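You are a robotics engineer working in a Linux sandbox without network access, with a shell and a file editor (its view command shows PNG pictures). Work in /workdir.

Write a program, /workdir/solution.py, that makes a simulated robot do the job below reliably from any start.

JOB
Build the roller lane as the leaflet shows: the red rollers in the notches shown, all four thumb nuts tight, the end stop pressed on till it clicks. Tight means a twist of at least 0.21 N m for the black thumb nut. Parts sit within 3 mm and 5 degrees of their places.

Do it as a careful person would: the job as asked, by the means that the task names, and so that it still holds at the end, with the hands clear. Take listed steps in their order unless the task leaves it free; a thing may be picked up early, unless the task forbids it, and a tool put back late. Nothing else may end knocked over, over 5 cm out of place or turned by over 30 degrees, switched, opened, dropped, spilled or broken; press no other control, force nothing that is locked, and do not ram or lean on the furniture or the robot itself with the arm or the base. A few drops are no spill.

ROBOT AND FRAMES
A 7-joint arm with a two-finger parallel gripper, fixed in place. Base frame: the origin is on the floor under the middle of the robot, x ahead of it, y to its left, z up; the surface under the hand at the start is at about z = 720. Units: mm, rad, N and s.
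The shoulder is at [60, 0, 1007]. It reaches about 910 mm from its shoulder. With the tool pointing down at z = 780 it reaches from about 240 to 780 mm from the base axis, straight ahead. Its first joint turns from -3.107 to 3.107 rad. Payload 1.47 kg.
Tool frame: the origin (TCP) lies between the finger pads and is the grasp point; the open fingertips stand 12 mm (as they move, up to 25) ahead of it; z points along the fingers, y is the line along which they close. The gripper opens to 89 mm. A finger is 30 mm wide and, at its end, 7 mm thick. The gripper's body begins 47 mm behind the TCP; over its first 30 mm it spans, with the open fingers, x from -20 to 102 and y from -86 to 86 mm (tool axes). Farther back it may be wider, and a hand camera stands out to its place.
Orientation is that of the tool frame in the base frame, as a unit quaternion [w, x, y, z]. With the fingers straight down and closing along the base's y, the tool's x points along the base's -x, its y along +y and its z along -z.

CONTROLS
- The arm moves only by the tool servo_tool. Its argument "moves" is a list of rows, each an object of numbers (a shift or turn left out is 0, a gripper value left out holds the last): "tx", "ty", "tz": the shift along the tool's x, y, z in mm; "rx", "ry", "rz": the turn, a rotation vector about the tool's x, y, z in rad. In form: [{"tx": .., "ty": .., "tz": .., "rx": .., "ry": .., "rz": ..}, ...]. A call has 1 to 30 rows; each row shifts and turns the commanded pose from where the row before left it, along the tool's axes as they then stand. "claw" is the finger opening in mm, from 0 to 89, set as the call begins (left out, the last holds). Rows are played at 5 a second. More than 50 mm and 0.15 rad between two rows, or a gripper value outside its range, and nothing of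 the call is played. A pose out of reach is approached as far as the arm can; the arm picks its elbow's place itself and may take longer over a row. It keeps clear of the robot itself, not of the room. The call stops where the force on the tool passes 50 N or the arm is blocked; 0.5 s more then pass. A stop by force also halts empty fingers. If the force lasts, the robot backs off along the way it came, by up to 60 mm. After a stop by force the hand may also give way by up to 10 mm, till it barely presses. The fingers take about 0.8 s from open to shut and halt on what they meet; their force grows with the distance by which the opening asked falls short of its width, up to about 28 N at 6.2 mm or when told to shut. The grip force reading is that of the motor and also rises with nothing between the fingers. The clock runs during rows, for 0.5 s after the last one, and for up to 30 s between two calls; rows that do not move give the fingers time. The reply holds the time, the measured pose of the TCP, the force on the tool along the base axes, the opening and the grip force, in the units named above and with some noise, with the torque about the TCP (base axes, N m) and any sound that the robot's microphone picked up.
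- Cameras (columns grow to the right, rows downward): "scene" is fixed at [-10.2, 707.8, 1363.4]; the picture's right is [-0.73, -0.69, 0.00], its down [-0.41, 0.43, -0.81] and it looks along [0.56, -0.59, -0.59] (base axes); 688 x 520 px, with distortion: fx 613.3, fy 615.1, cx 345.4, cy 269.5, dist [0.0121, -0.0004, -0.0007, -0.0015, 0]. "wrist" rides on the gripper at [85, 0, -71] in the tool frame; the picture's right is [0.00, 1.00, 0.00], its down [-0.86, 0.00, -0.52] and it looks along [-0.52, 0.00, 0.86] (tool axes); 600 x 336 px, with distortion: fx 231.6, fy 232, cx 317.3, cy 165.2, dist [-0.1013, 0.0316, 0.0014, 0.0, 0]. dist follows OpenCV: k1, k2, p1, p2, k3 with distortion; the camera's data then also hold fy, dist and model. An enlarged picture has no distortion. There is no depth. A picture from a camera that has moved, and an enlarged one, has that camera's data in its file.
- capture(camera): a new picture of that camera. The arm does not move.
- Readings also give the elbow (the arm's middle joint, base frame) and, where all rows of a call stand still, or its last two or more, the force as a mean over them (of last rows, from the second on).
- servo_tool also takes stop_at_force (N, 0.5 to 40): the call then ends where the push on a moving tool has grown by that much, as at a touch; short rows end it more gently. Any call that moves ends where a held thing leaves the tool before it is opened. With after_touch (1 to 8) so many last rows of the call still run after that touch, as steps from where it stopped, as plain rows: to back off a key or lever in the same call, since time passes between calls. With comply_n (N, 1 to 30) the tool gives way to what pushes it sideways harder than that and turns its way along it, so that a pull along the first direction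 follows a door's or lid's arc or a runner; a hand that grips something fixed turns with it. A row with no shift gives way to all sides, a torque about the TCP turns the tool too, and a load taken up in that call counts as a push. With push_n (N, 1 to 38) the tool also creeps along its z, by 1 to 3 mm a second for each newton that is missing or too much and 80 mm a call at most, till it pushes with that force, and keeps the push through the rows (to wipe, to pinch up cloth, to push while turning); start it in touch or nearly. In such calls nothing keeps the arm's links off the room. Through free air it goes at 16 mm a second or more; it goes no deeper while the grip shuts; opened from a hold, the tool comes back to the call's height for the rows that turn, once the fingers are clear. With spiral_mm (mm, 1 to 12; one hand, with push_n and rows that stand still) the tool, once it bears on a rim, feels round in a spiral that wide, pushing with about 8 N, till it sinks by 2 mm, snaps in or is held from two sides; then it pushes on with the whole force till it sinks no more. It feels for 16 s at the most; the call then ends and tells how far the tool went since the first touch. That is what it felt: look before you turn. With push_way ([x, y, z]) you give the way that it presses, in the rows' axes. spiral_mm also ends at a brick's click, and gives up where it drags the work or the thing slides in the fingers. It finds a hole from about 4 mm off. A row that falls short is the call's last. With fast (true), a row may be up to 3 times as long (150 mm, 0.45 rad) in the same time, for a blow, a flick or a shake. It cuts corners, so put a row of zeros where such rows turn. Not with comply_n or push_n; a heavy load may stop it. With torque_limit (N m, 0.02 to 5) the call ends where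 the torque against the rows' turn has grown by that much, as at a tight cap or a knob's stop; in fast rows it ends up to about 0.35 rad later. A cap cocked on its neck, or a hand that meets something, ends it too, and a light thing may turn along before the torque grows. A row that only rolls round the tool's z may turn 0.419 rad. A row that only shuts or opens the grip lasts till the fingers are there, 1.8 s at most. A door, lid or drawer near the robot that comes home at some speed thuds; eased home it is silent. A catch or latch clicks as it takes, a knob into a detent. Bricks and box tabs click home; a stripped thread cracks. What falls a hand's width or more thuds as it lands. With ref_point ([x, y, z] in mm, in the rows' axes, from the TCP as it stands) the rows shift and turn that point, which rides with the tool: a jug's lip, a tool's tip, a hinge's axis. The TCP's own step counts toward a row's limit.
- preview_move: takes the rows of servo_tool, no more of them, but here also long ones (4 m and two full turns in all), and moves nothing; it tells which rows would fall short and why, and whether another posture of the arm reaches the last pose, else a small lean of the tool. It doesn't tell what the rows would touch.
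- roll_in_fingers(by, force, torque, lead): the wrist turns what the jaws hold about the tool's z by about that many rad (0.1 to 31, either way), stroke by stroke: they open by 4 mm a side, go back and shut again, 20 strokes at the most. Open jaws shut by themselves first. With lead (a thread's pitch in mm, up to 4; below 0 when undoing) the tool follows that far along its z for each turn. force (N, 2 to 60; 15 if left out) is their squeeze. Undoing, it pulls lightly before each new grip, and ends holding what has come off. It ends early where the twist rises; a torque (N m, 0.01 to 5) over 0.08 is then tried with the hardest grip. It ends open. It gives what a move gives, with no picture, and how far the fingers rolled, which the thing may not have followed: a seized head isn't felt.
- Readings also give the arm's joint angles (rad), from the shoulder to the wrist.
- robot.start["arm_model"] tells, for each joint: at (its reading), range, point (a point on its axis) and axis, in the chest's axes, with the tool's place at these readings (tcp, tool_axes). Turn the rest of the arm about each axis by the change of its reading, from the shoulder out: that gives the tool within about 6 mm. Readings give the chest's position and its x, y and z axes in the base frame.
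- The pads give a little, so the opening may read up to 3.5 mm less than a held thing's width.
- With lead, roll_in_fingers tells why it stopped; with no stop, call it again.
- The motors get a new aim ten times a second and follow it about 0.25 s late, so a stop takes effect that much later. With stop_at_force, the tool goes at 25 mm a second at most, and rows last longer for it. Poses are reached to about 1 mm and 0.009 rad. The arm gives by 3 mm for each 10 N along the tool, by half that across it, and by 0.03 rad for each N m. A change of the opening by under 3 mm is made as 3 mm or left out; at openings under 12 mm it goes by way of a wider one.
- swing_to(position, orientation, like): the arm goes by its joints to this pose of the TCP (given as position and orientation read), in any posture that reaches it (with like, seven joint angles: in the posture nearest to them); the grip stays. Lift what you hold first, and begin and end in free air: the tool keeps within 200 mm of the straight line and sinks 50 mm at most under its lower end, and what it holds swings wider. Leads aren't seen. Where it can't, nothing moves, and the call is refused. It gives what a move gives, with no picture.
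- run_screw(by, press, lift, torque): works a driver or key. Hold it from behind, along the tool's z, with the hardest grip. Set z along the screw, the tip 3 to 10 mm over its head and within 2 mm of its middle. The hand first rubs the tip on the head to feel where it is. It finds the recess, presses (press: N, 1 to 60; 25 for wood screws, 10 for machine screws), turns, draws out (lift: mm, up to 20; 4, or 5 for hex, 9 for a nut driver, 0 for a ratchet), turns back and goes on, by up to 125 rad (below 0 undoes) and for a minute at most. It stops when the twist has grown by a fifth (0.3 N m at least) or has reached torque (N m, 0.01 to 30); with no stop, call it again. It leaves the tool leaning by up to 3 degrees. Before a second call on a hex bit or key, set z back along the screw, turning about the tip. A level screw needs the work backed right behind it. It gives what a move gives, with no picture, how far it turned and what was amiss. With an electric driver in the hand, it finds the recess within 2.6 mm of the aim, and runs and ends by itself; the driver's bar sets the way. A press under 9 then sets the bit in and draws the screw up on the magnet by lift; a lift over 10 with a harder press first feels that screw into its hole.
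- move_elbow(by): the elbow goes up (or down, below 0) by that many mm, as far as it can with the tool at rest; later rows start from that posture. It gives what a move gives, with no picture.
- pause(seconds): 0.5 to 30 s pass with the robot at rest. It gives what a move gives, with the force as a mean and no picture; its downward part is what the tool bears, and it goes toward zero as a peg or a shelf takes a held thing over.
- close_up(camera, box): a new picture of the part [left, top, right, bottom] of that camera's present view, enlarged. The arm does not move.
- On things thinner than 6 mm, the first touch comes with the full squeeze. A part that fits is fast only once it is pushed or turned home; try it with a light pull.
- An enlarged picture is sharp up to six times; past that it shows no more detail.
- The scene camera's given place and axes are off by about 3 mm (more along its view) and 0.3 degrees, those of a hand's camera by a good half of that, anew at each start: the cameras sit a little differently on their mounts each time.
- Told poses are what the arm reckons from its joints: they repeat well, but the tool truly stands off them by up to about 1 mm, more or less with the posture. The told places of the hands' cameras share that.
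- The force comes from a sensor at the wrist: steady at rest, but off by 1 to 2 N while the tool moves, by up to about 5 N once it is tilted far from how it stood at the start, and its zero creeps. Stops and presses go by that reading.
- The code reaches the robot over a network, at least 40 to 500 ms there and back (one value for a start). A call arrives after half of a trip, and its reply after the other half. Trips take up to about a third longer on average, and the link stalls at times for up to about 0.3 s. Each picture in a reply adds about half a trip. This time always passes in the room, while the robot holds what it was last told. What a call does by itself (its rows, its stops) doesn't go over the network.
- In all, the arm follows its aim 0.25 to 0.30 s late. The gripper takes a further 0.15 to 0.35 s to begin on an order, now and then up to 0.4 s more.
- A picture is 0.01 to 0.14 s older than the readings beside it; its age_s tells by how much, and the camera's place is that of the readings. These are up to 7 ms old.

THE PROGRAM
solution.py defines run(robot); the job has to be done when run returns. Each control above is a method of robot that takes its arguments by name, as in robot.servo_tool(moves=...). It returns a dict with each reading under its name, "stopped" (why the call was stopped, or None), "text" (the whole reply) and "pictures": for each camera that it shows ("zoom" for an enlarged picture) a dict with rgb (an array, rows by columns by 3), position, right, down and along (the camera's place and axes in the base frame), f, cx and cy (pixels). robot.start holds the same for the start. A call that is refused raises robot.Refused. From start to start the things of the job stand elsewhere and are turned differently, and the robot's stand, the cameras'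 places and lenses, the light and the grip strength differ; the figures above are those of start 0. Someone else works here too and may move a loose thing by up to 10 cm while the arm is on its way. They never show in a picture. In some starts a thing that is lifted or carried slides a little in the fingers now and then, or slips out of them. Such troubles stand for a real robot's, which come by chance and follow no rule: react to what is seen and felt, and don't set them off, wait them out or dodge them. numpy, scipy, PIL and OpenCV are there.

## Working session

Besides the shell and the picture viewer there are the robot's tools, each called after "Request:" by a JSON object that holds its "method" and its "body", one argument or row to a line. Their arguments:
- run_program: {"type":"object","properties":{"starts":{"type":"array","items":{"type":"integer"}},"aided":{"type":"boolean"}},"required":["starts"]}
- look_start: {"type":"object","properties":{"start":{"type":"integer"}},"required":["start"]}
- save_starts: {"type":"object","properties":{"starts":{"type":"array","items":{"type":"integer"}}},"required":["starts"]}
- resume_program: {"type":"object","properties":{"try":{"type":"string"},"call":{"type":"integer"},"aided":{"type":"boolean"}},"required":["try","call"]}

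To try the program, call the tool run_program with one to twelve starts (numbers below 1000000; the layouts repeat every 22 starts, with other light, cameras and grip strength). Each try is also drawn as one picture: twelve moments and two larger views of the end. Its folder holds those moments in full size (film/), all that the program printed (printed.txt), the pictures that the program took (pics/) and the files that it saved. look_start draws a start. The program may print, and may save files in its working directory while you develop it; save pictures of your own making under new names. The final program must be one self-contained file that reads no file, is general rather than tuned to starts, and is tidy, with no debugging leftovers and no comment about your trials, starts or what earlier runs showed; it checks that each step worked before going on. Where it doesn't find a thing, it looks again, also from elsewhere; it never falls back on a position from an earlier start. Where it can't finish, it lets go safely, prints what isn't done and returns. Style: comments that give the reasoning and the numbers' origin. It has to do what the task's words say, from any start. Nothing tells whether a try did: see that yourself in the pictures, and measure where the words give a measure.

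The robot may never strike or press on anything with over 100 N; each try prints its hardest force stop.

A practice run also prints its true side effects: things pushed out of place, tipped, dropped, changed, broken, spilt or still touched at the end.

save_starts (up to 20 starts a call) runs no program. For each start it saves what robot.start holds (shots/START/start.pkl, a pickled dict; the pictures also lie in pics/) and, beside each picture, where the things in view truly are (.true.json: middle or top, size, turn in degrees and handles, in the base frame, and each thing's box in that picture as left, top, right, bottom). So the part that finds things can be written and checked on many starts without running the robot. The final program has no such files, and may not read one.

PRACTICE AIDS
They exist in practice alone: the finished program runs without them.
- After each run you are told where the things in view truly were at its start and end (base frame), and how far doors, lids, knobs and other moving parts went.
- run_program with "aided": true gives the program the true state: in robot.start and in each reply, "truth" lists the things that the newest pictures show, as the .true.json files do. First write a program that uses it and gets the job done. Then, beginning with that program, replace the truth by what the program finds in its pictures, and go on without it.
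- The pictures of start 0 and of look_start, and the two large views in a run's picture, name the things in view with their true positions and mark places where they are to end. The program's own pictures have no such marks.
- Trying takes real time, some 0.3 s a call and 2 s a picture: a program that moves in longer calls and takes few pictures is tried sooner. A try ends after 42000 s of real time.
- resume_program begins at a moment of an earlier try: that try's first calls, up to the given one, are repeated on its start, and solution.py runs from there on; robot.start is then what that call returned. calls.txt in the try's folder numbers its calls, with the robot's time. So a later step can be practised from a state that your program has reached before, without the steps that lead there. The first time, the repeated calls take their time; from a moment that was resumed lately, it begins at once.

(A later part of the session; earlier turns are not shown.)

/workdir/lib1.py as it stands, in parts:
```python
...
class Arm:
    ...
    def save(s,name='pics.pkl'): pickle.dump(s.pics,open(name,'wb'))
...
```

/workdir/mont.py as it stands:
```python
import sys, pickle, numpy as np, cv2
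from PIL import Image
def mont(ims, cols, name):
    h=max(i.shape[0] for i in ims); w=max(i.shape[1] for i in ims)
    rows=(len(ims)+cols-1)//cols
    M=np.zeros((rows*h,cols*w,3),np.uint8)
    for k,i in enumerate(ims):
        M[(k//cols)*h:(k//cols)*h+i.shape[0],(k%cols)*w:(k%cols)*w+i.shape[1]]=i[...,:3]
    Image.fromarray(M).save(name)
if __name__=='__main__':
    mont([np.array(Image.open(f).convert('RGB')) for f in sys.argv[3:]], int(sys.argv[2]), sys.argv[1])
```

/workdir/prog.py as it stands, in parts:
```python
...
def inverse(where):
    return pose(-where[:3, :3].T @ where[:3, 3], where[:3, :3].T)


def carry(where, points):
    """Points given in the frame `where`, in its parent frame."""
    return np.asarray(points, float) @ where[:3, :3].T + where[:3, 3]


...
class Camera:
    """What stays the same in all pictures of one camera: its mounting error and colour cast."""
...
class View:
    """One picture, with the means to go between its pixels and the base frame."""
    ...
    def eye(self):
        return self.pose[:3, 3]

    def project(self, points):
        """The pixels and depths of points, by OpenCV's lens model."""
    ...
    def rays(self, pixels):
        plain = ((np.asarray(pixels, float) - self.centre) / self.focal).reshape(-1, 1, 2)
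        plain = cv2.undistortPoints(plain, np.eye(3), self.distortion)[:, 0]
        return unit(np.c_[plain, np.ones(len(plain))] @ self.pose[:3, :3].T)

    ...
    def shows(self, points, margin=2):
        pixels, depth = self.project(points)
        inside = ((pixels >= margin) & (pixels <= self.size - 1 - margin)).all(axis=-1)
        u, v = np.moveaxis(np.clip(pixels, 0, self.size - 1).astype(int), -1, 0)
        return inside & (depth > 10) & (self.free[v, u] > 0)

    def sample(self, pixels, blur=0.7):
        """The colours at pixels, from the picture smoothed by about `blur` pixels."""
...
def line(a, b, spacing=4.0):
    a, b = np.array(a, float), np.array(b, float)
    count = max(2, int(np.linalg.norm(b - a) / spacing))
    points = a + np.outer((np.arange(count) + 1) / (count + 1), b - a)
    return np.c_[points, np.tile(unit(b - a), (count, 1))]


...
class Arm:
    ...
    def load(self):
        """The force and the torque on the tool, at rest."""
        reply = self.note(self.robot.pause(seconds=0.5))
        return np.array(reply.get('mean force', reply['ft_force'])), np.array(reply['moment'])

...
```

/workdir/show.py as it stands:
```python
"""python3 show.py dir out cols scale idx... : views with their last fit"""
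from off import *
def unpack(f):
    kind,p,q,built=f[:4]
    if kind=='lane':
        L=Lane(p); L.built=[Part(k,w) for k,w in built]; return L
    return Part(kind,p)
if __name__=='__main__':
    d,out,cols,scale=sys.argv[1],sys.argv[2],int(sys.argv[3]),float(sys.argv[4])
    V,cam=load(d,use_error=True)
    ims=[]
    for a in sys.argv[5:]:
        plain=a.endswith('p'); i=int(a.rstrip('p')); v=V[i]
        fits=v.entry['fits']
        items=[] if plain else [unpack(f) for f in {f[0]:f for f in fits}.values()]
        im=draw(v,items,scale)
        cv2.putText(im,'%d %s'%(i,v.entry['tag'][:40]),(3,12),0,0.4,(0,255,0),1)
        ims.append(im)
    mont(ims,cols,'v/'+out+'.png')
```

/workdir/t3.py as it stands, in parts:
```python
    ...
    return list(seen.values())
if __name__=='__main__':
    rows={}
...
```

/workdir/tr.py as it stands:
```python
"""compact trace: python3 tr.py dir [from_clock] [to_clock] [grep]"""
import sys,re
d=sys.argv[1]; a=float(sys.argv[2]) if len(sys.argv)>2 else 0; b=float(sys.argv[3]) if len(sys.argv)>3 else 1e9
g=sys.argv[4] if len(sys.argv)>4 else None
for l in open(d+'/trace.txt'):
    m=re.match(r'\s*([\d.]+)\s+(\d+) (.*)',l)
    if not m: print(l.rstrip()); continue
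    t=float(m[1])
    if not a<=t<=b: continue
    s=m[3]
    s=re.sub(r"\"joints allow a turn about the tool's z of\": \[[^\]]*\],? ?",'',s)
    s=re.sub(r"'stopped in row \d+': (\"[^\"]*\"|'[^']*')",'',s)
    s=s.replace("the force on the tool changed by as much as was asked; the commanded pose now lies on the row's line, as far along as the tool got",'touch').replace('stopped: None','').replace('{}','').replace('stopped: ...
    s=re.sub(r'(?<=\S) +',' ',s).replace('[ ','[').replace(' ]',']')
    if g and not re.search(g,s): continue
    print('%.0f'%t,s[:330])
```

```bash
cd /workdir && python3 tr.py runs/015_start0 0 3000 'install|SETBACK|->|recover|push_n|feel. 4|stud|held|lower|limit|SHORT|straighten|inspect nut \[' | cut -c1-330 | head -90
```

```text
700 install nut [205. 71. 52.25] call 443
700  inspect nut [332. -53. 2.] tilt 0.00 q 0.90 call 443
720   held [0.12 -0. 20.85] x [0.87 -0.49 0.] z [0. 0. -1.] open 28.0 lean [-0. -0. 0.] joints [0.69 0.88 -0.2 1.24 0.18 1.04 -0.59] model roll -0.50
723   held [-0.97 -0.37 20.82] x [0.87 -0.49 0.01] z [0.01 0. -1.] open 28.0 lean [0. 0. 0.] joints [0.81 0.26 -0.35 2.1 0.13 0.8 -0.16] model roll -0.07
723  aim_at_stud [205. 71. 58.25] call 457
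723   fit aim_at_stud stud views [5] q 0.78 [0.78] moved [0.72 -0.46 -0.] [-0. 0. 0.]
730  lower [504.17 224.71 810.8] call 462
730   . feel{ 4.0} pos [504.7, 224.5, 818.8] F [-0.3, -0.1, 0.8] M [0.0, -0.06, 0.01] op 28.0 row 7: touch 
732   . servo_tool {'push_n': 6.0, 'spiral_mm': 2.0, 'push_way': [-0.01283436507532545, -0.0028396426560871016, 0.9999136040192168]} pos [502.7, 225.0, 810.9] F [0.0, 0.7, 0.7] M [0.03, -0.03, 0.01] op 28.0 row 3: it sank and bears again, or is held from two sides; the commanded pose is now the measured one {'mean force': [-1.13
736   -> True
939 install nut [-205. 71. 52.25] call 487
939  inspect nut [-331.76 -52.74 2.] tilt 0.00 q 0.90 call 487
958   held [0.05 -0. 21.06] x [0.92 -0.39 0.] z [0. 0. -1.] open 27.6 lean [-0. 0. 0.] joints [-0.14 0.87 -0.53 1.36 0.46 1.03 -0.35] model roll -0.10
961   held [-0.84 -0.35 21.22] x [0.92 -0.39 0.01] z [0.01 0. -1.] open 27.6 lean [-0. 0. 0.] joints [0.25 0.25 -0.66 2.16 0.21 0.79 -0.15] model roll 0.00
961  aim_at_stud [-205. 71. 58.25] call 501
961   fit aim_at_stud stud views [17] q 1.00 [1.] moved [0.41 -0.31 -0.] [-0. 0. 0.]
964  lower [504.41 -185.89 810.96] call 504
964   . feel{ 4.0} pos [504.9, -185.8, 819.5] F [0.1, 0.1, 1.4] M [-0.01, 0.03, 0.0] op 27.6 row 7: touch 
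966   . servo_tool {'push_n': 6.0, 'spiral_mm': 2.0, 'push_way': [-0.009532627897501653, 6.396446409070984e-06, 0.9999545634499866]} pos [502.7, -185.1, 811.5] F [0.7, -0.4, 1.3] M [0.05, 0.03, 0.0] op 27.6 row 3: it sank and bears again, or is held from two sides; the commanded pose is now the measured one {'mean force': [-0.48
971   -> True
1167 install nut [-205. -71. 52.25] call 530
1167  inspect nut [-280.42 -125.49 -2.] tilt 0.00 q 0.90 call 530
1176   straighten call 535
1182   . servo_tool {'claw': 44.0} pos [696.3, -262.3, 827.6] F [-2.2, 1.0, 0.6] M [-0.13, -0.23, 0.01] op 44.0 row 12: the force on the tool passed its limit at 50 N (the readings are from after the stop); the commanded pose is now the measured one {'stops so far': '1, the hardest at 50 N', }
1185   !! SETBACK the arm was stopped (stopped in row 12: the force on the tool passed its limit at 50 N (the readings are from after the stop); the commanded pose is now the measured one)
1185 recover call 539
1186  straighten call 540
1211 install nut [-205. -71. 52.25] call 557
1211  inspect nut [-280.82 -125.98 -2.02] tilt 0.09 q 0.88 call 557
1234   held [1.27 0. 19.41] x [0.95 -0.32 -0.] z [-0. 0. -1.] open 27.6 lean [0. 0. 0.] joints [-0.22 1.01 -0.31 1.04 0.29 1.13 -0.2] model roll -0.07
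1237   held [0.01 -0.36 19.33] x [0.95 -0.32 0.01] z [0.01 0. -1.] open 27.6 lean [0.01 0.01 0.] joints [-0.01 0.64 -0.39 1.55 0.28 1.01 -0.15] model roll 0.01
1237  aim_at_stud [-205. -71. 58.25] call 571
1237   fit aim_at_stud stud views [37] q 1.00 [1.] moved [0.27 -0.53 -0.] [-0. 0. 0.]
1245  lower [644.42 -185.76 809.11] call 577
1245   . feel{ 4.0} pos [644.7, -186.4, 817.3] F [-0.1, 0.4, 1.4] M [-0.05, -0.01, 0.01] op 27.6 row 7: touch {'stops so far': '1, the hardest at 50 N', }
1247   . servo_tool {'push_n': 6.0, 'spiral_mm': 2.0, 'push_way': [-0.011943877212643079, -0.00040313836169295146, 0.9999285880884646]} pos [642.9, -184.6, 809.0] F [0.6, -1.3, 1.3] M [0.09, 0.02, 0.02] op 27.2 row 3: it sank and bears again, or is held from two sides; the commanded pose is now the measured one {'mean force': [-
1253   -> True
1457 install nut [205. -71. 52.25] call 602
1457  inspect nut [281.67 -100.78 -1.2] tilt 0.14 q 0.74 call 602
1481   held [2.04 -0. 22.39] x [-0.81 0.1 0.57] z [-0.57 -0. -0.82] open 27.6 lean [0. 0.01 0.] joints [0.13 1.05 0.6 1.05 -0.55 1.19 -2.35] model roll -2.59
1485   held [2.2 -0.33 21.73] x [-0.83 0.1 0.55] z [-0.55 0.01 -0.83] open 27.6 lean [-0.35 -0.5 0.] joints [0.24 0.55 0.34 1.79 -1.06 0.85 -1.26] model roll -1.38
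1499  aim_at_stud [205. -71. 58.25] call 624
1499   fit aim_at_stud stud views [53] q 0.00 [0.] moved [0. 0. 0.] [0. 0. 0.]
1509  lower [643.27 235.28 809.36] call 629
1509   . feel{ 4.0} pos [643.3, 235.4, 810.1] F [0.2, 0.3, 0.9] M [0.01, 0.07, -0.02] op 27.6 row 11: touch {'stops so far': '1, the hardest at 50 N', }
1512   -> True
1730 install stop [205. 0. 32.] call 654
1750   held [-1.01 0. 35.8] x [-0. -1. 0.] z [0.01 -0. -1.] open 24.0 lean [0.01 -0. 0.] joints [0.65 0.99 -0.05 0.9 0.05 1.24 0.61] model roll 0.63
1753   held [-1.04 -0.06 35.31] x [-0. -1. 0.01] z [0.01 -0.01 -1.] open 24.0 lean [0. -0. 0.] joints [0.53 0.45 -0.13 1.82 0.07 0.87 0.37] model roll 0.42
1773  lower [575.06 224.34 799.05] call 681
1773   . feel{ 4.0} pos [574.9, 224.8, 802.8] F [0.3, 0.0, 1.4] M [0.03, 0.07, 0.0] op 24.0 row 16: touch {'stops so far': '1, the hardest at 50 N', }
1777   -> True
1785   . feel{ 40.0} pos [578.6, 225.3, 823.8] F [-0.6, -1.0, 4.7] M [-0.01, -0.01, 0.0] op 0.0 row 28: touch {'stops so far': '1, the hardest at 50 N', }
1813   !! SETBACK it does not sit in its place
1813 recover call 701
1815  straighten call 702
1839 install stop [205. 0. 32.] call 719
1853   . feel{ 40.0} pos [578.3, 225.8, 823.9] F [0.3, -0.8, 4.3] M [0.06, 0.09, 0.0] op 0.0 row 28: touch {'stops so far': '1, the hardest at 50 N', }
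1881   !! SETBACK it does not sit in its place
1881 recover call 739
1882  straighten call 740
1907 install stop [205. 0. 32.] call 757
1920   . feel{ 40.0} pos [578.7, 226.7, 823.9] F [-0.2, -0.9, 4.9] M [0.0, 0.02, 0.0] op 0.0 row 28: touch {'stops so far': '1, the hardest at 50 N', }
1948   !! SETBACK it does not sit in its place
1948 recover call 777
1950  straighten call 778
1974 install stop [205. 0. 32.] call 795
1988   . feel{ 40.0} pos [578.6, 227.2, 823.7] F [-0.6, -0.8, 5.2] M [0.03, -0.01, 0.0] op 0.0 row 28: touch {'stops so far': '1, the hardest at 50 N', }
2015   !! SETBACK it does not sit in its place
2017 straighten call 816
```

```bash
cd /workdir && python3 tr.py runs/015_start0 1730 1815 | cut -c1-250; grep -E '^(53[0-9]|54[01]) ' runs/015_start0/joints.txt | cut -c1-200
```

```text
1736   fit inspect stop views [60, 61] q 0.92 [0.94 0.91] moved [-0.66 0.32 2.36] [-0.8 -20.9 -8.7]
1736   right_way_up stop [392.79 -52.81 28.22] tilt 0.01 q 0.92 call 658
1739    [-0. -0. 1.]
1739  pick stop [392.79 -52.81 28.22] tilt 0.01 q 0.92 call 660
1741   fit pick stop views [60, 61, 63] q 0.92 [0.91 0.87 1.] moved [0. -0.07 -0.29] [1.6 1.9 6.7]
1742   . feel{ 5.0} pos [627.4, 412.2, 795.4] F [0.0, -0.1, 1.2] M [0.02, 0.01, 0.0] op 41.2 {'stops so far': '1, the hardest at 50 N'}
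1750   held [-1.01 0. 35.8] x [-0. -1. 0.] z [0.01 -0. -1.] open 24.0 lean [0.01 -0. 0.] joints [0.65 0.99 -0.05 0.9 0.05 1.24 0.61] model roll 0.63
1753  measure_hold call 668
1753   fit measure_hold stop views [64] q 1.00 [1.] moved [0.06 0.03 0.49] [1.8 13.3 2.8]
1753   held [-1.04 -0.06 35.31] x [-0. -1. 0.01] z [0.01 -0.01 -1.] open 24.0 lean [0. -0. 0.] joints [0.53 0.45 -0.13 1.82 0.07 0.87 0.37] model roll 0.42
1753  fit check_lane lane views [65] q 0.75 [0.75] moved [1.31 -0.18 0.] [0. -0. -1.4]
1753  measure_lane call 670
1765   fit measure_lane lane views [66, 67, 68, 69] q 0.88 [0.88 0.83 0.9 0.91] moved [0.16 0.05 0.] [-0. -0. -0.2]
1765   fit measure_lane lane views [66, 67, 68, 69] q 1.00 [1. 1. 1. 1.] moved [0.13 -0.03 -0.] [0. -0. -0.3]
1773  settle calls 2 miss [-0.06 0.06 0.05] [-1.9 -0.8 -0.2]
1773  lower [575.06 224.34 799.05] call 681
1773   . feel{ 4.0} pos [574.9, 224.8, 802.8] F [0.3, 0.0, 1.4] M [0.03, 0.07, 0.0] op 24.0 row 16: touch {'stops so far': '1, the hardest at 50 N', }
1777   -> True
1781  press [205. 0. 32.] call 685
1785   . feel{ 40.0} pos [578.6, 225.3, 823.8] F [-0.6, -1.0, 4.7] M [-0.01, -0.01, 0.0] op 0.0 row 28: touch {'stops so far': '1, the hardest at 50 N', }
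1791   . pause {'seconds': 0.5} pos [578.5, 225.4, 823.7] F [-0.5, -1.1, 4.7] M [0.02, -0.01, 0.01] op 0.0 {'mean force': [-0.62, -1.0, 4.49], 'stops so far': '1, the hardest at 50 N'}
1794  confirm stop [205. 0. 32.] call 689
1794   measure_lane call 689
1805    fit measure_lane lane views [70, 71, 72, 73] q 0.87 [0.85 0.89 0.94 0.81] moved [0.01 0.02 0.] [0. -0. -0.3]
1805    fit measure_lane lane views [70, 71, 72, 73] q 1.00 [1. 1. 1. 0.98] moved [-0.1 -0. 0.] [0. 0. -0.4]
1813   fit seen_on_seat stop views [74, 75] q 0.90 [0.95 0.85] moved [0.98 0.01 3.28] [-1.6 -2.2 0.5]
1813   !! SETBACK it does not sit in its place
1813 recover call 701
1815  straighten call 702
531 1169.9 servo_tool [685.4, -163.3, 846.5] [-0.001, 0.985, -0.175, -0.001] j [0.113, 0.799, -0.546, 1.337, 0.429, 1.122, -0.131] elbow [303.0, 0.0, 1178.8]
533 1172.2 servo_tool [625.2, -324.8, 846.7] [0.0, 0.984, -0.176, 0.0] j [-0.145, 0.827, -0.572, 1.3, 0.454, 1.141, -0.401] elbow [298.8, -64.0, 1173.0]
535 1175.5 servo_tool [701.9, -270.5, 826.5] [-0.002, 0.976, -0.21, 0.053] j [-0.093, 0.941, -0.522, 1.171, 0.51, 1.049, -0.218] elbow [319.8, -50.0, 1143.2]
536 1177.0 servo_tool [696.2, -269.3, 833.1] [-0.003, 0.977, -0.21, 0.02] j [-0.115, 0.965, -0.518, 1.084, 0.475, 1.162, -0.19] elbow [322.1, -56.9, 1136.1]
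537 1179.9 servo_tool [493.8, -2.9, 1059.4] [0.0, 0.981, -0.194, 0.0] j [0.627, -0.187, -0.574, 1.943, -0.105, 1.358, 0.473] elbow [67.9, -29.9, 1303.0]
538 1181.5 swing_to [479.6, 0.1, 1049.3] [-0.001, 0.985, 0.0, 0.174] j [-0.005, -0.468, 0.003, 2.367, 0.005, 0.895, -0.005] elbow [-25.0, 0.9, 1292.0]
539 1184.6 servo_tool [696.3, -262.3, 827.6] [-0.001, 0.981, -0.195, 0.002] j [-0.288, 0.941, -0.188, 1.045, 0.168, 1.166, -0.072] elbow [312.9, -85.1, 1138.0]
540 1185.8 servo_tool [696.9, -261.3, 833.3] [-0.002, 0.981, -0.192, 0.001] j [-0.288, 0.935, -0.187, 1.038, 0.166, 1.178, -0.077] elbow [313.2, -84.9, 1139.1]
541 1187.1 servo_tool [696.0, -261.3, 850.9] [-0.001, 0.982, -0.191, -0.003] j [-0.29, 0.925, -0.188, 1.002, 0.159, 1.232, -0.075] elbow [311.0, -85.0, 1142.0]
```

View /workdir/runs/015_start0/film.png

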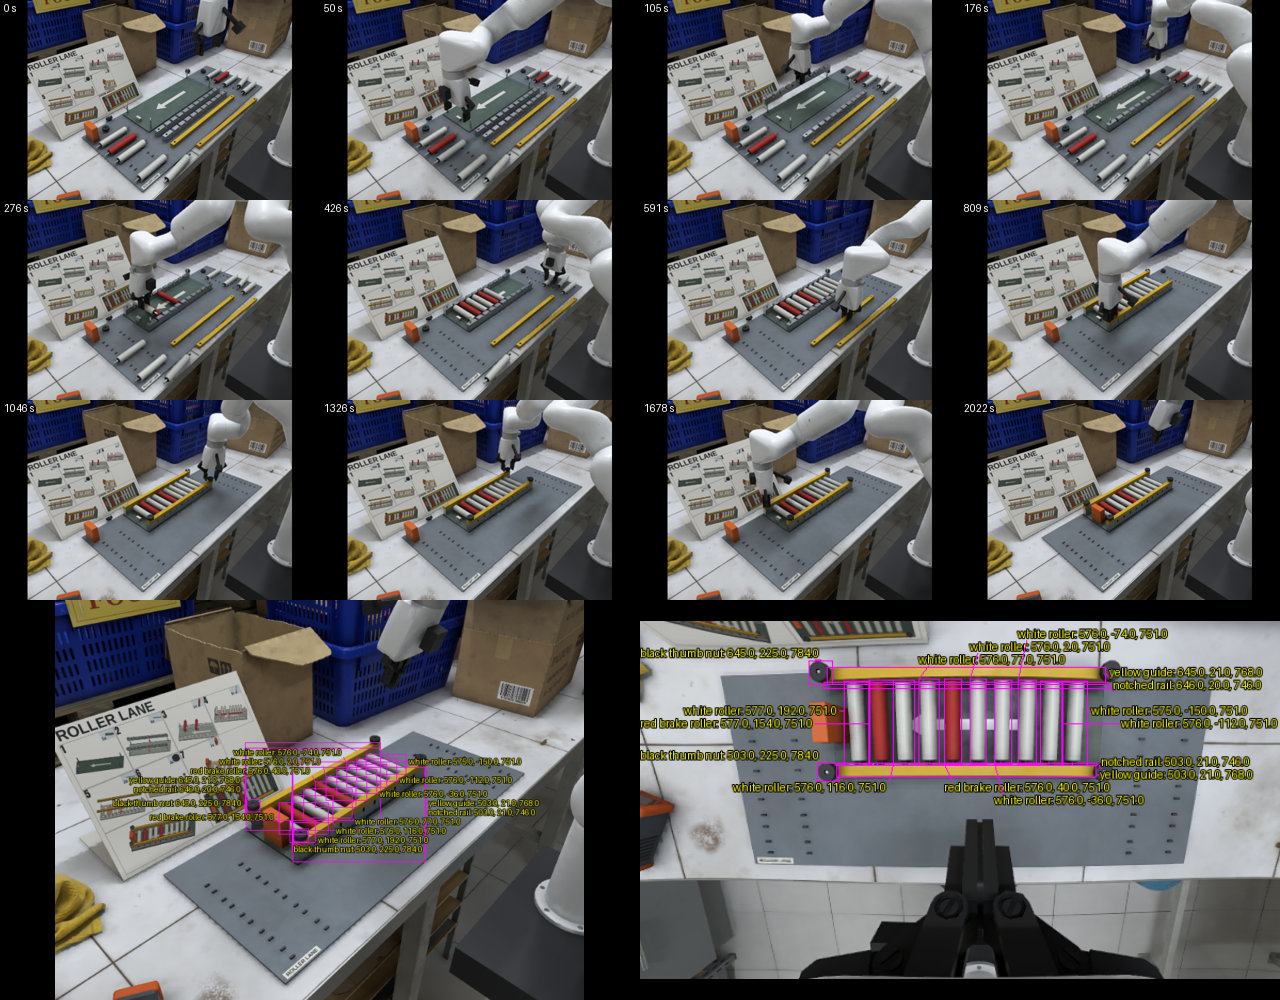

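```bash
cd /workdir && ls shots shots/0 shots/0/pics; python3 - <<'E'
import json,glob
for s in range(12):
    for f in sorted(glob.glob('shots/%d/**/*.true.json'%s,recursive=True)):
        T=json.load(open(f))
        T=T if isinstance(T,list) else T.get('things',T)
        for t in T:
            n=t.get('name','')
            if not any(k in n for k in ('roller','rail','guide','nut','stop')): print(s,f.split('/')[-1][4:9],{k:v for k,v in t.items() if k!='box'})
E
python3 mont.py v/a.png 3 $(for s in 0 1 2 3 4 5 6 7 8 9 10 11; do ls shots/$s/pics/*scene.png; done); python3 -c "
from PIL import Image
i=Image.open('/workdir/v/a.png'); i.resize((1650,1664)).save('/workdir/v/a.png')"
```

```text
shots:
0
1
10
11
2
3
4
5
6
7
8
9

shots/0:
pics
start.pkl

shots/0/pics:
000_scene.json
000_scene.png
000_scene.true.json
000_wrist.json
000_wrist.png
000_wrist.true.json
```

View /workdir/v/a.png

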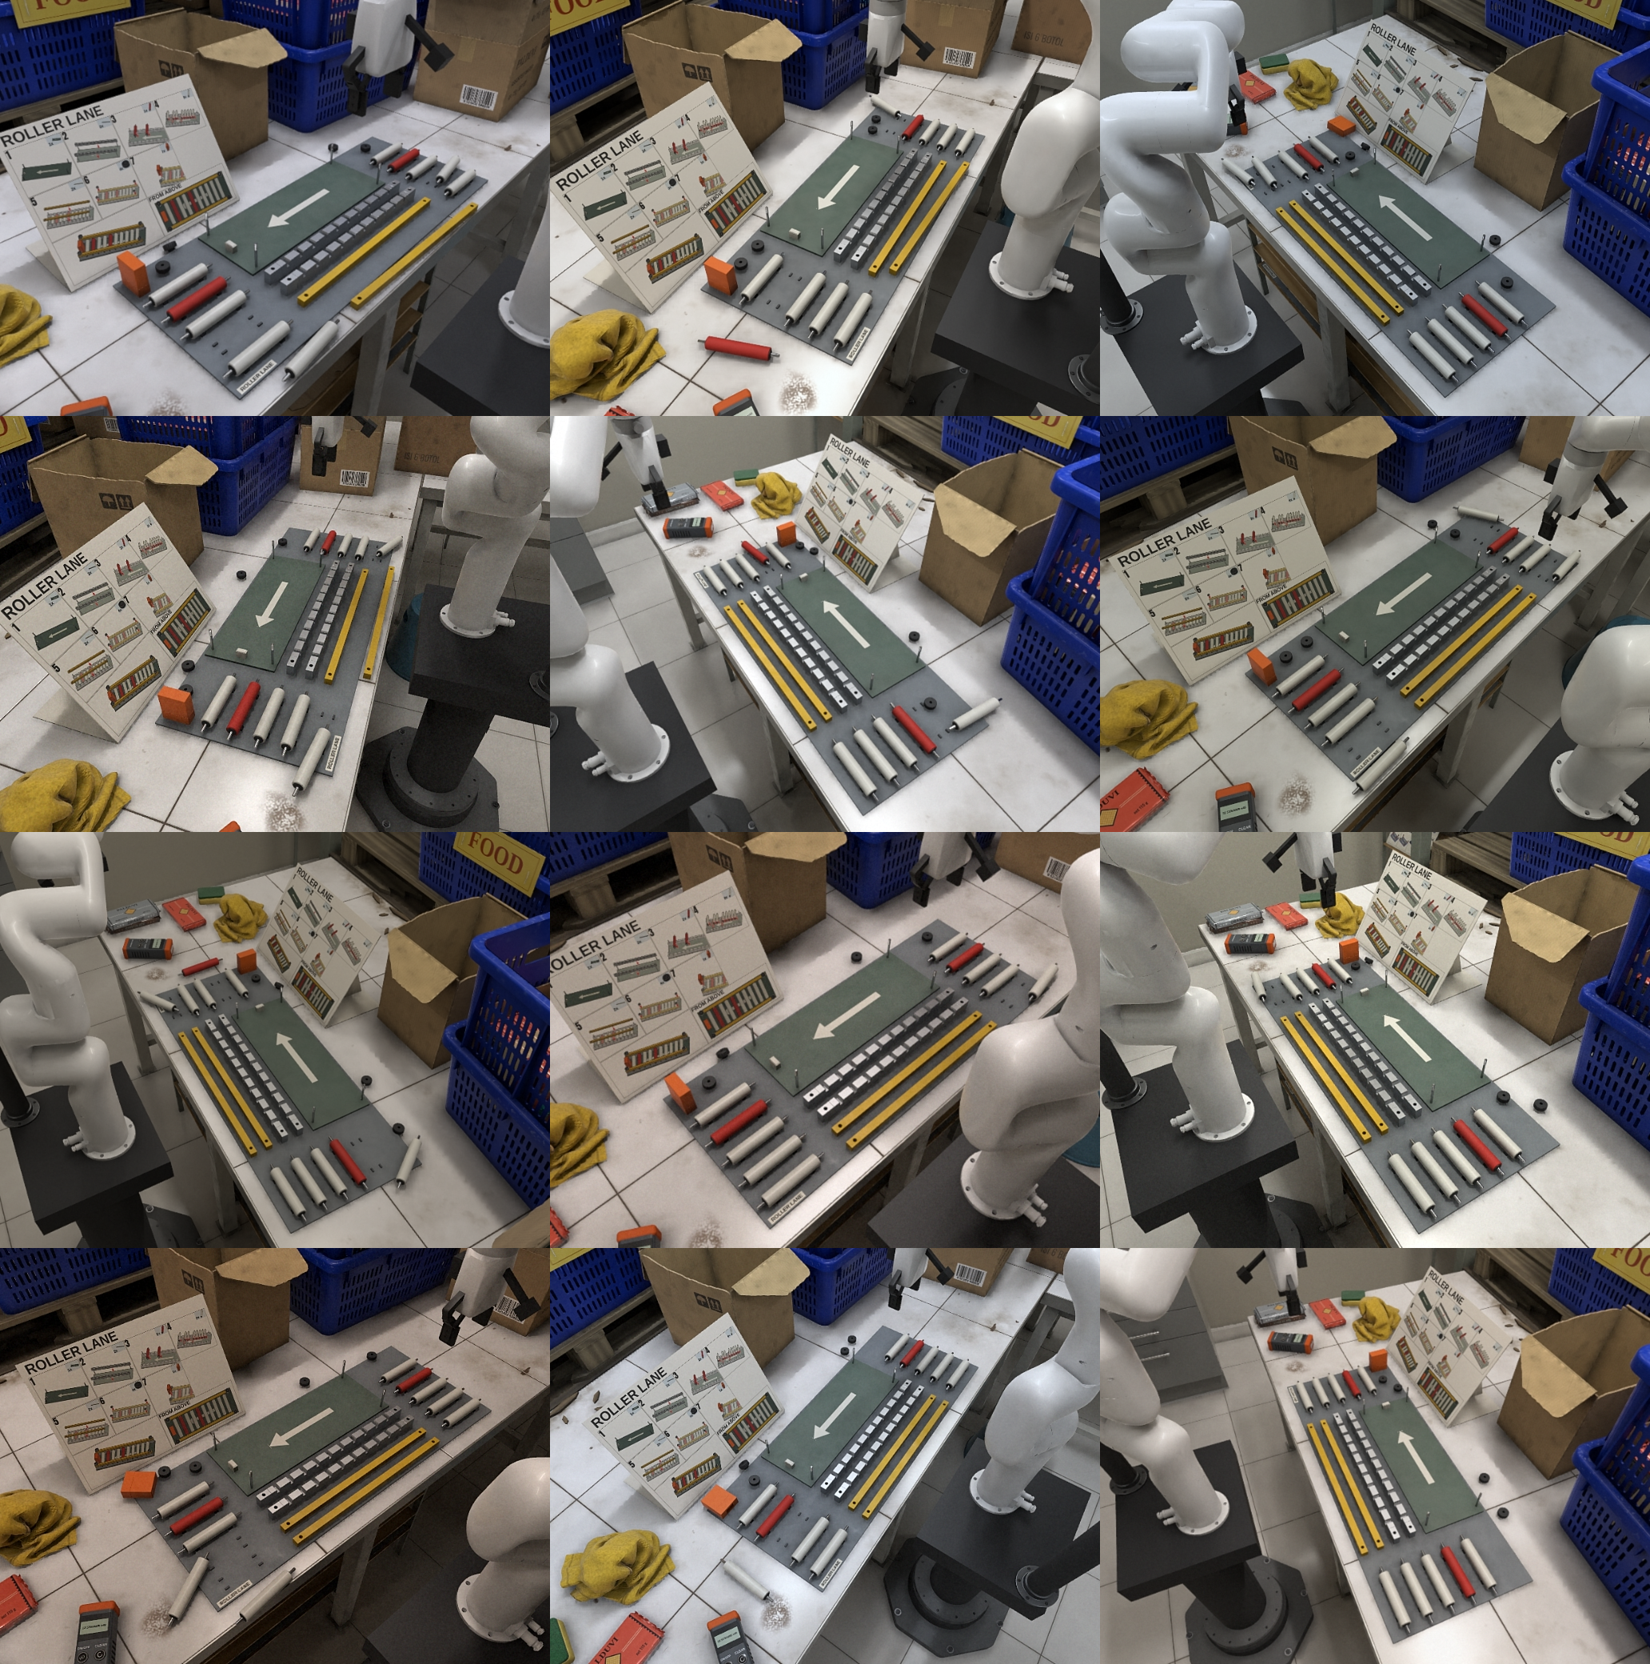

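```bash
cd /workdir && cat t3.py | head -30; cat > t14.py <<'E'
from off import *
import json
def scene(s):
    st=pickle.load(open('shots/%d/start.pkl'%s,'rb')); pic=st['pictures']['scene']
    return View(pic,Camera(pic)),pic['rgb']
def plate(s):
    T=[t for f in ('scene','wrist') for t in json.load(open('shots/%d/pics/000_%s.true.json'%(s,f)))]
    return T
if __name__=='__main__':
    ims=[]
    for s,box in ((0,(120,0,440,210)),(3,(20,0,340,210)),(2,(368,40,688,250)),(4,(368,40,688,250))):
        v,rgb=scene(s); x0,y0,x1,y1=box
        im=cv2.resize(rgb[y0:y1,x0:x1],None,fx=2.5,fy=2.5,interpolation=cv2.INTER_CUBIC)
        im=(255*(im/255.)**0.7).astype(np.uint8)
        for x in range((x0//20+1)*20,x1,20): cv2.putText(im,str(x),(int((x-x0)*2.5)-10,10),0,0.35,(0,255,0),1); cv2.line(im,(int((x-x0)*2.5),12),(int((x-x0)*2.5),20),(0,255,0))
        for y in range((y0//20+1)*20,y1,20): cv2.putText(im,str(y),(0,int((y-y0)*2.5)+4),0,0.35,(0,255,0),1)
        ims.append(im)
    mont(ims,2,'v/a.png')
E
python3 t14.py; python3 -c "
import json;print(json.load(open('/workdir/shots/0/pics/000_scene.true.json'))[:1] if isinstance(json.load(open('/workdir/shots/0/pics/000_scene.true.json')),list) else list(json.load(open('/workdir/shots/0/pics/000_scene.true.json')).keys()))"
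```

```text
from off import *
import json
C=pickle.load(open('cal2.pkl','rb'))
KIND={'notched rail':'rail','yellow guide':'guide','white roller':'white','red brake roller':'red','black thumb nut':'nut'}
def truth(s):
    seen={}
    L=list(pickle.load(open(f'runs/009_start{s}/truth.pkl','rb')))
    for c in ('scene','wrist'): L+=json.load(open(f'shots/{s}/pics/000_{c}.true.json'))['things']
    for t in L:
        k=KIND.get(t['name'], 'stop' if 'end stop' in t['name'] else None)
        if k: seen[(k,tuple(np.round(t['centre'])))]=(k,np.array(t['centre'],float),t['yaw'],t['tilt'])
    return list(seen.values())
if __name__=='__main__':
    rows={}
    for s in range(12):
        V,cam=load(f'runs/009_start{s}'); cam.error=C[s][1]
        T=truth(s); print(s,len(T),end='; ')
        for v in V[1:7]:
            if 'dist' not in v.entry['pic']: continue
            for k,c,yaw,tilt in T:
                d=np.array([np.cos(np.radians(yaw)),np.sin(np.radians(yaw)),0])
                p=c+np.outer([-1,-.5,0,.5,1],d)*{'nut':7,'stop':8}.get(k,40)+UP*{'rail':14,'guide':8,'nut':8}.get(k,0)
                if np.hypot(*(c-v.eye)[:2])>1.0*(v.eye[2]-c[2]): continue
                col=v.colours(p)
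                if len(col)>3:
                    r,g,b=np.log(np.median(col,0)+8); rows.setdefault(k,[]).append((r-g,g-b,np.exp(g)-8))
            P=C[s][0]
            for k,p in (('plate',[(150,40,0),(-150,-40,0),(0,50,0)]),('mat',[(240,0,-6),(-240,100,-6),(240,100,-6)]),('table',[(-500,0,-12),(-100,-130,-12),(-450,-130,-12)])):
                for col in v.colours(carry(P,p)):
                    r,g,b=np.log(col+8); rows.setdefault(k,[]).append((r-g,g-b,np.exp(g)-8))
['time_s', 'things']
```

View /workdir/v/a.png

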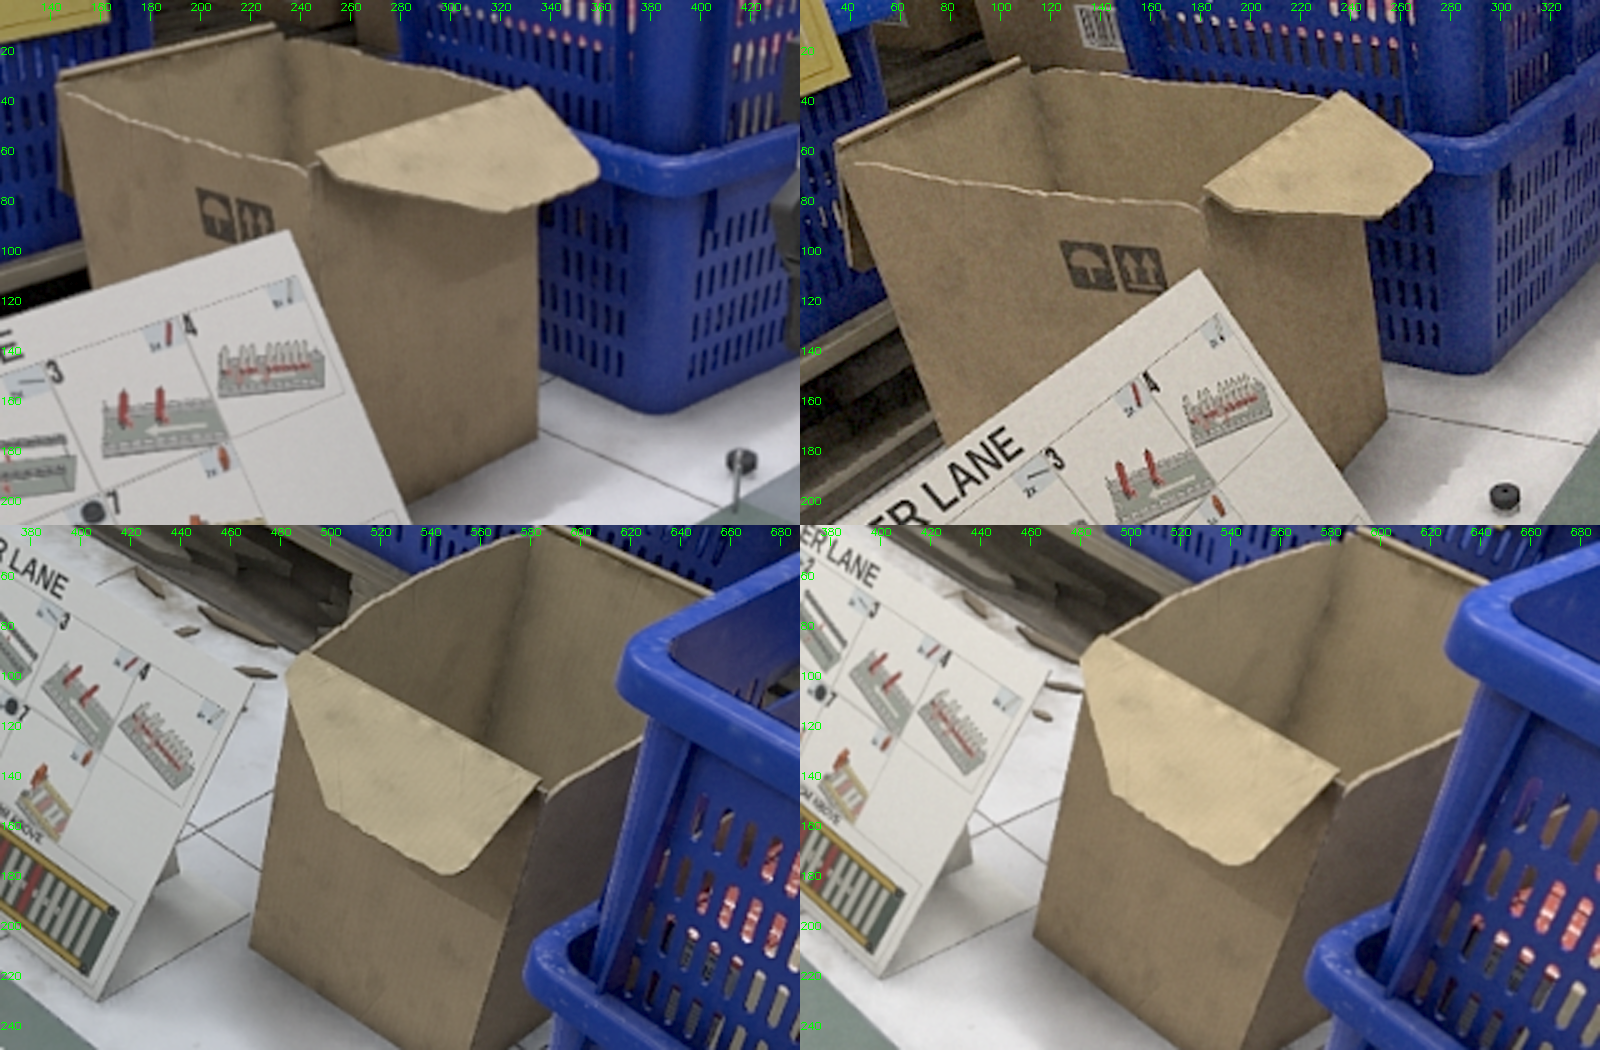

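```bash
cd /workdir && cat > t15.py <<'E'
from t14 import *
C=pickle.load(open('cal2.pkl','rb'))
tile={0:((0,0),(120,0)),3:((800,0),(20,0)),2:((0,525),(368,40)),4:((800,525),(368,40))}
P={'hinge+':{0:(318,152),3:(1204,189),2:(305,652),4:(1103,636)},'hinge-':{0:(530,88),3:(1343,92),2:(541,780),4:(1340,769)},
'tip-':{0:(599,174),3:(1432,166),2:(455,874),4:(1243,864)},'tip+':{0:(507,211),3:(1380,216),2:(327,807),4:(1113,792)},
'leaflet top-':{0:(290,230),3:(1199,269),2:(253,683),4:(1050,671)},
'crate rim':{0:(670,180),3:(1470,160),2:(535,975),4:(1318,985)}}
for n,obs in P.items():
    A=np.zeros((3,3));b=np.zeros(3);R=[]
    for s,px in obs.items():
        v,_=scene(s); p=(np.array(px)-tile[s][0])/2.5+tile[s][1]-0.3
        L=inverse(C[s][0]); o=carry(L,v.eye); d=L[:3,:3]@v.rays([p])[0]
        M=np.eye(3)-np.outer(d,d); A+=M;b+=M@o;R.append((M,o))
    x=np.linalg.solve(A,b); print(n,x.round(),np.array([np.linalg.norm(M@(x-o)) for M,o in R]).round())
# plan view of the table's surroundings from two scene pictures
ims=[]
for s in (1,4,6,9):
    v,rgb=scene(s); y,x=np.mgrid[-420:330:2,-760:760:2]; pts=carry(C[s][0],np.dstack([-x,y,np.full_like(x,-12)]))
    im=np.clip(v.sample(v.project(pts)[0]),0,255).astype(np.uint8)*v.shows(pts)[...,None]
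    im=np.ascontiguousarray(im.astype(np.uint8))
    for g in range(-700,701,100): cv2.putText(im,str(-g),((g+760)//2-12,10),0,.35,(0,255,0)); cv2.line(im,((g+760)//2,0),((g+760)//2,375),(0,255,0) if g==0 else (90,160,90))
    for g in range(-400,301,100): cv2.putText(im,str(g),(0,(g+420)//2),0,.35,(0,255,0)); cv2.line(im,(0,(g+420)//2),(760,(g+420)//2),(90,160,90))
    ims.append(im)
mont(ims,2,'v/a.png')
E
python3 t15.py
```

```text
hinge+ [  24. -283.  297.] [3. 4. 4. 3.]
hinge- [-195. -289.  298.] [5. 4. 3. 4.]
tip- [-194. -215.  248.] [5. 3. 2. 5.]
tip+ [ -82. -204.  248.] [3. 4. 3. 3.]
leaflet top- [  62. -273.  254.] [2. 5. 4. 1.]
crate rim [-280. -212.  218.] [ 2. 10.  6.  6.]
```

View /workdir/v/a.png

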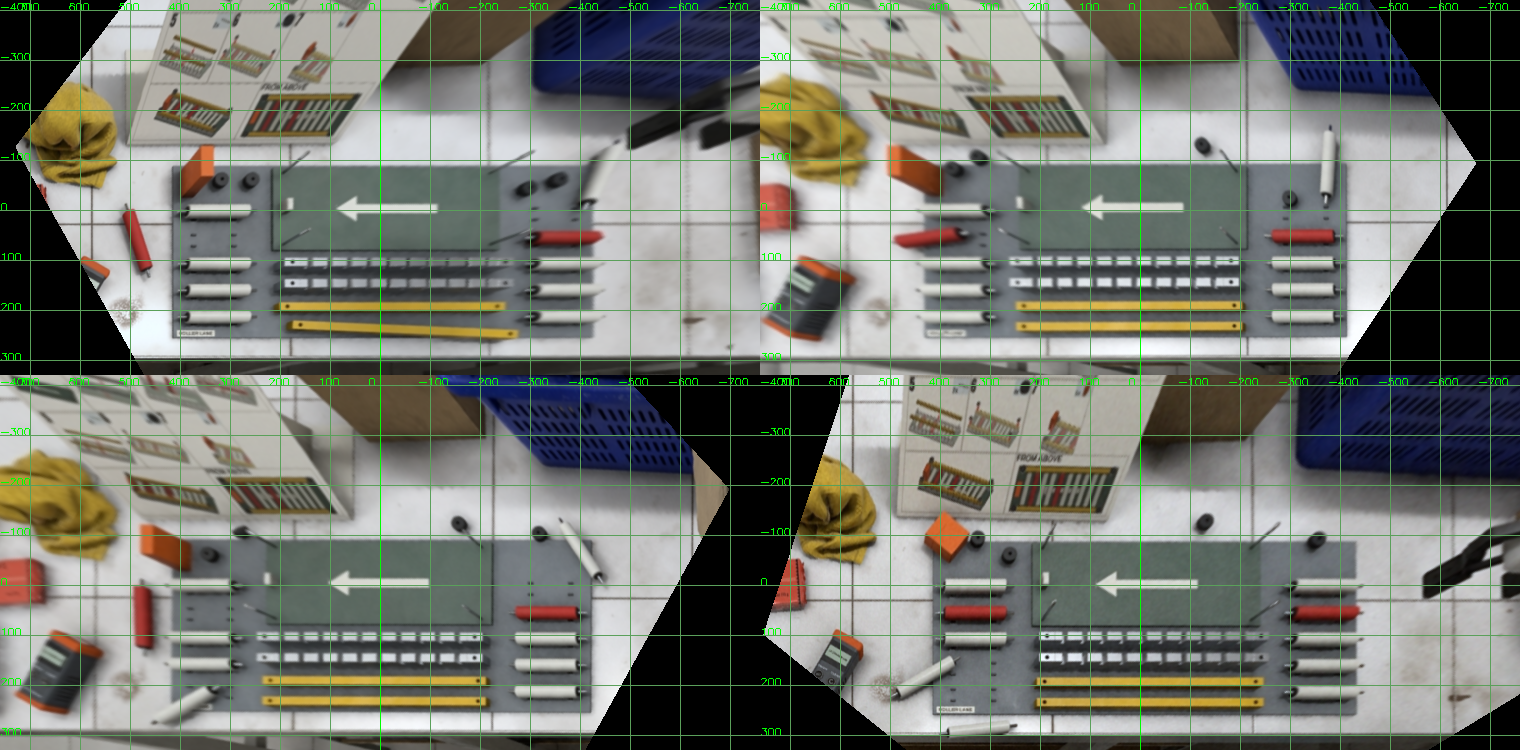

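```bash
cd /workdir && python3 show.py runs/015_start0 a 3 1 60 61 62p 64 74 75; sed -n '683,690p' runs/015_start0/calls.txt; cat > exp.py <<'E'
import numpy as np
def short(r):
    return ' | '.join(l for l in r['text'].split('\n') if not l.startswith(('chest','elbow','joint','orient','grasp','stops')))[:520]
def run(robot):
    print(short(robot.start))
    r=robot.servo_tool(moves=[{'tz':2.0}]*25,stop_at_force=5.0); print(short(r))
    for f in (15,25,32,38):
        r=robot.servo_tool(moves=[{}]*10,push_n=f); print(f,short(r))
    r=robot.servo_tool(moves=[{'tz':-3.0}]*4+[{}]*2); print(short(r))
    r=robot.servo_tool(moves=[{'tz':1.0}]*25,stop_at_force=4.0); print(short(r))
    r=robot.servo_tool(moves=[{'tz':-30.0}]*6+[{}]*2)
E
cp exp.py solution.py
```

```text
683 1778.4 s servo_tool
684 1779.3 s servo_tool
685 1781.0 s servo_tool
686 1784.9 s servo_tool
687 1791.2 s servo_tool
688 1792.4 s pause
689 1794.1 s servo_tool
690 1796.0 s servo_tool
```

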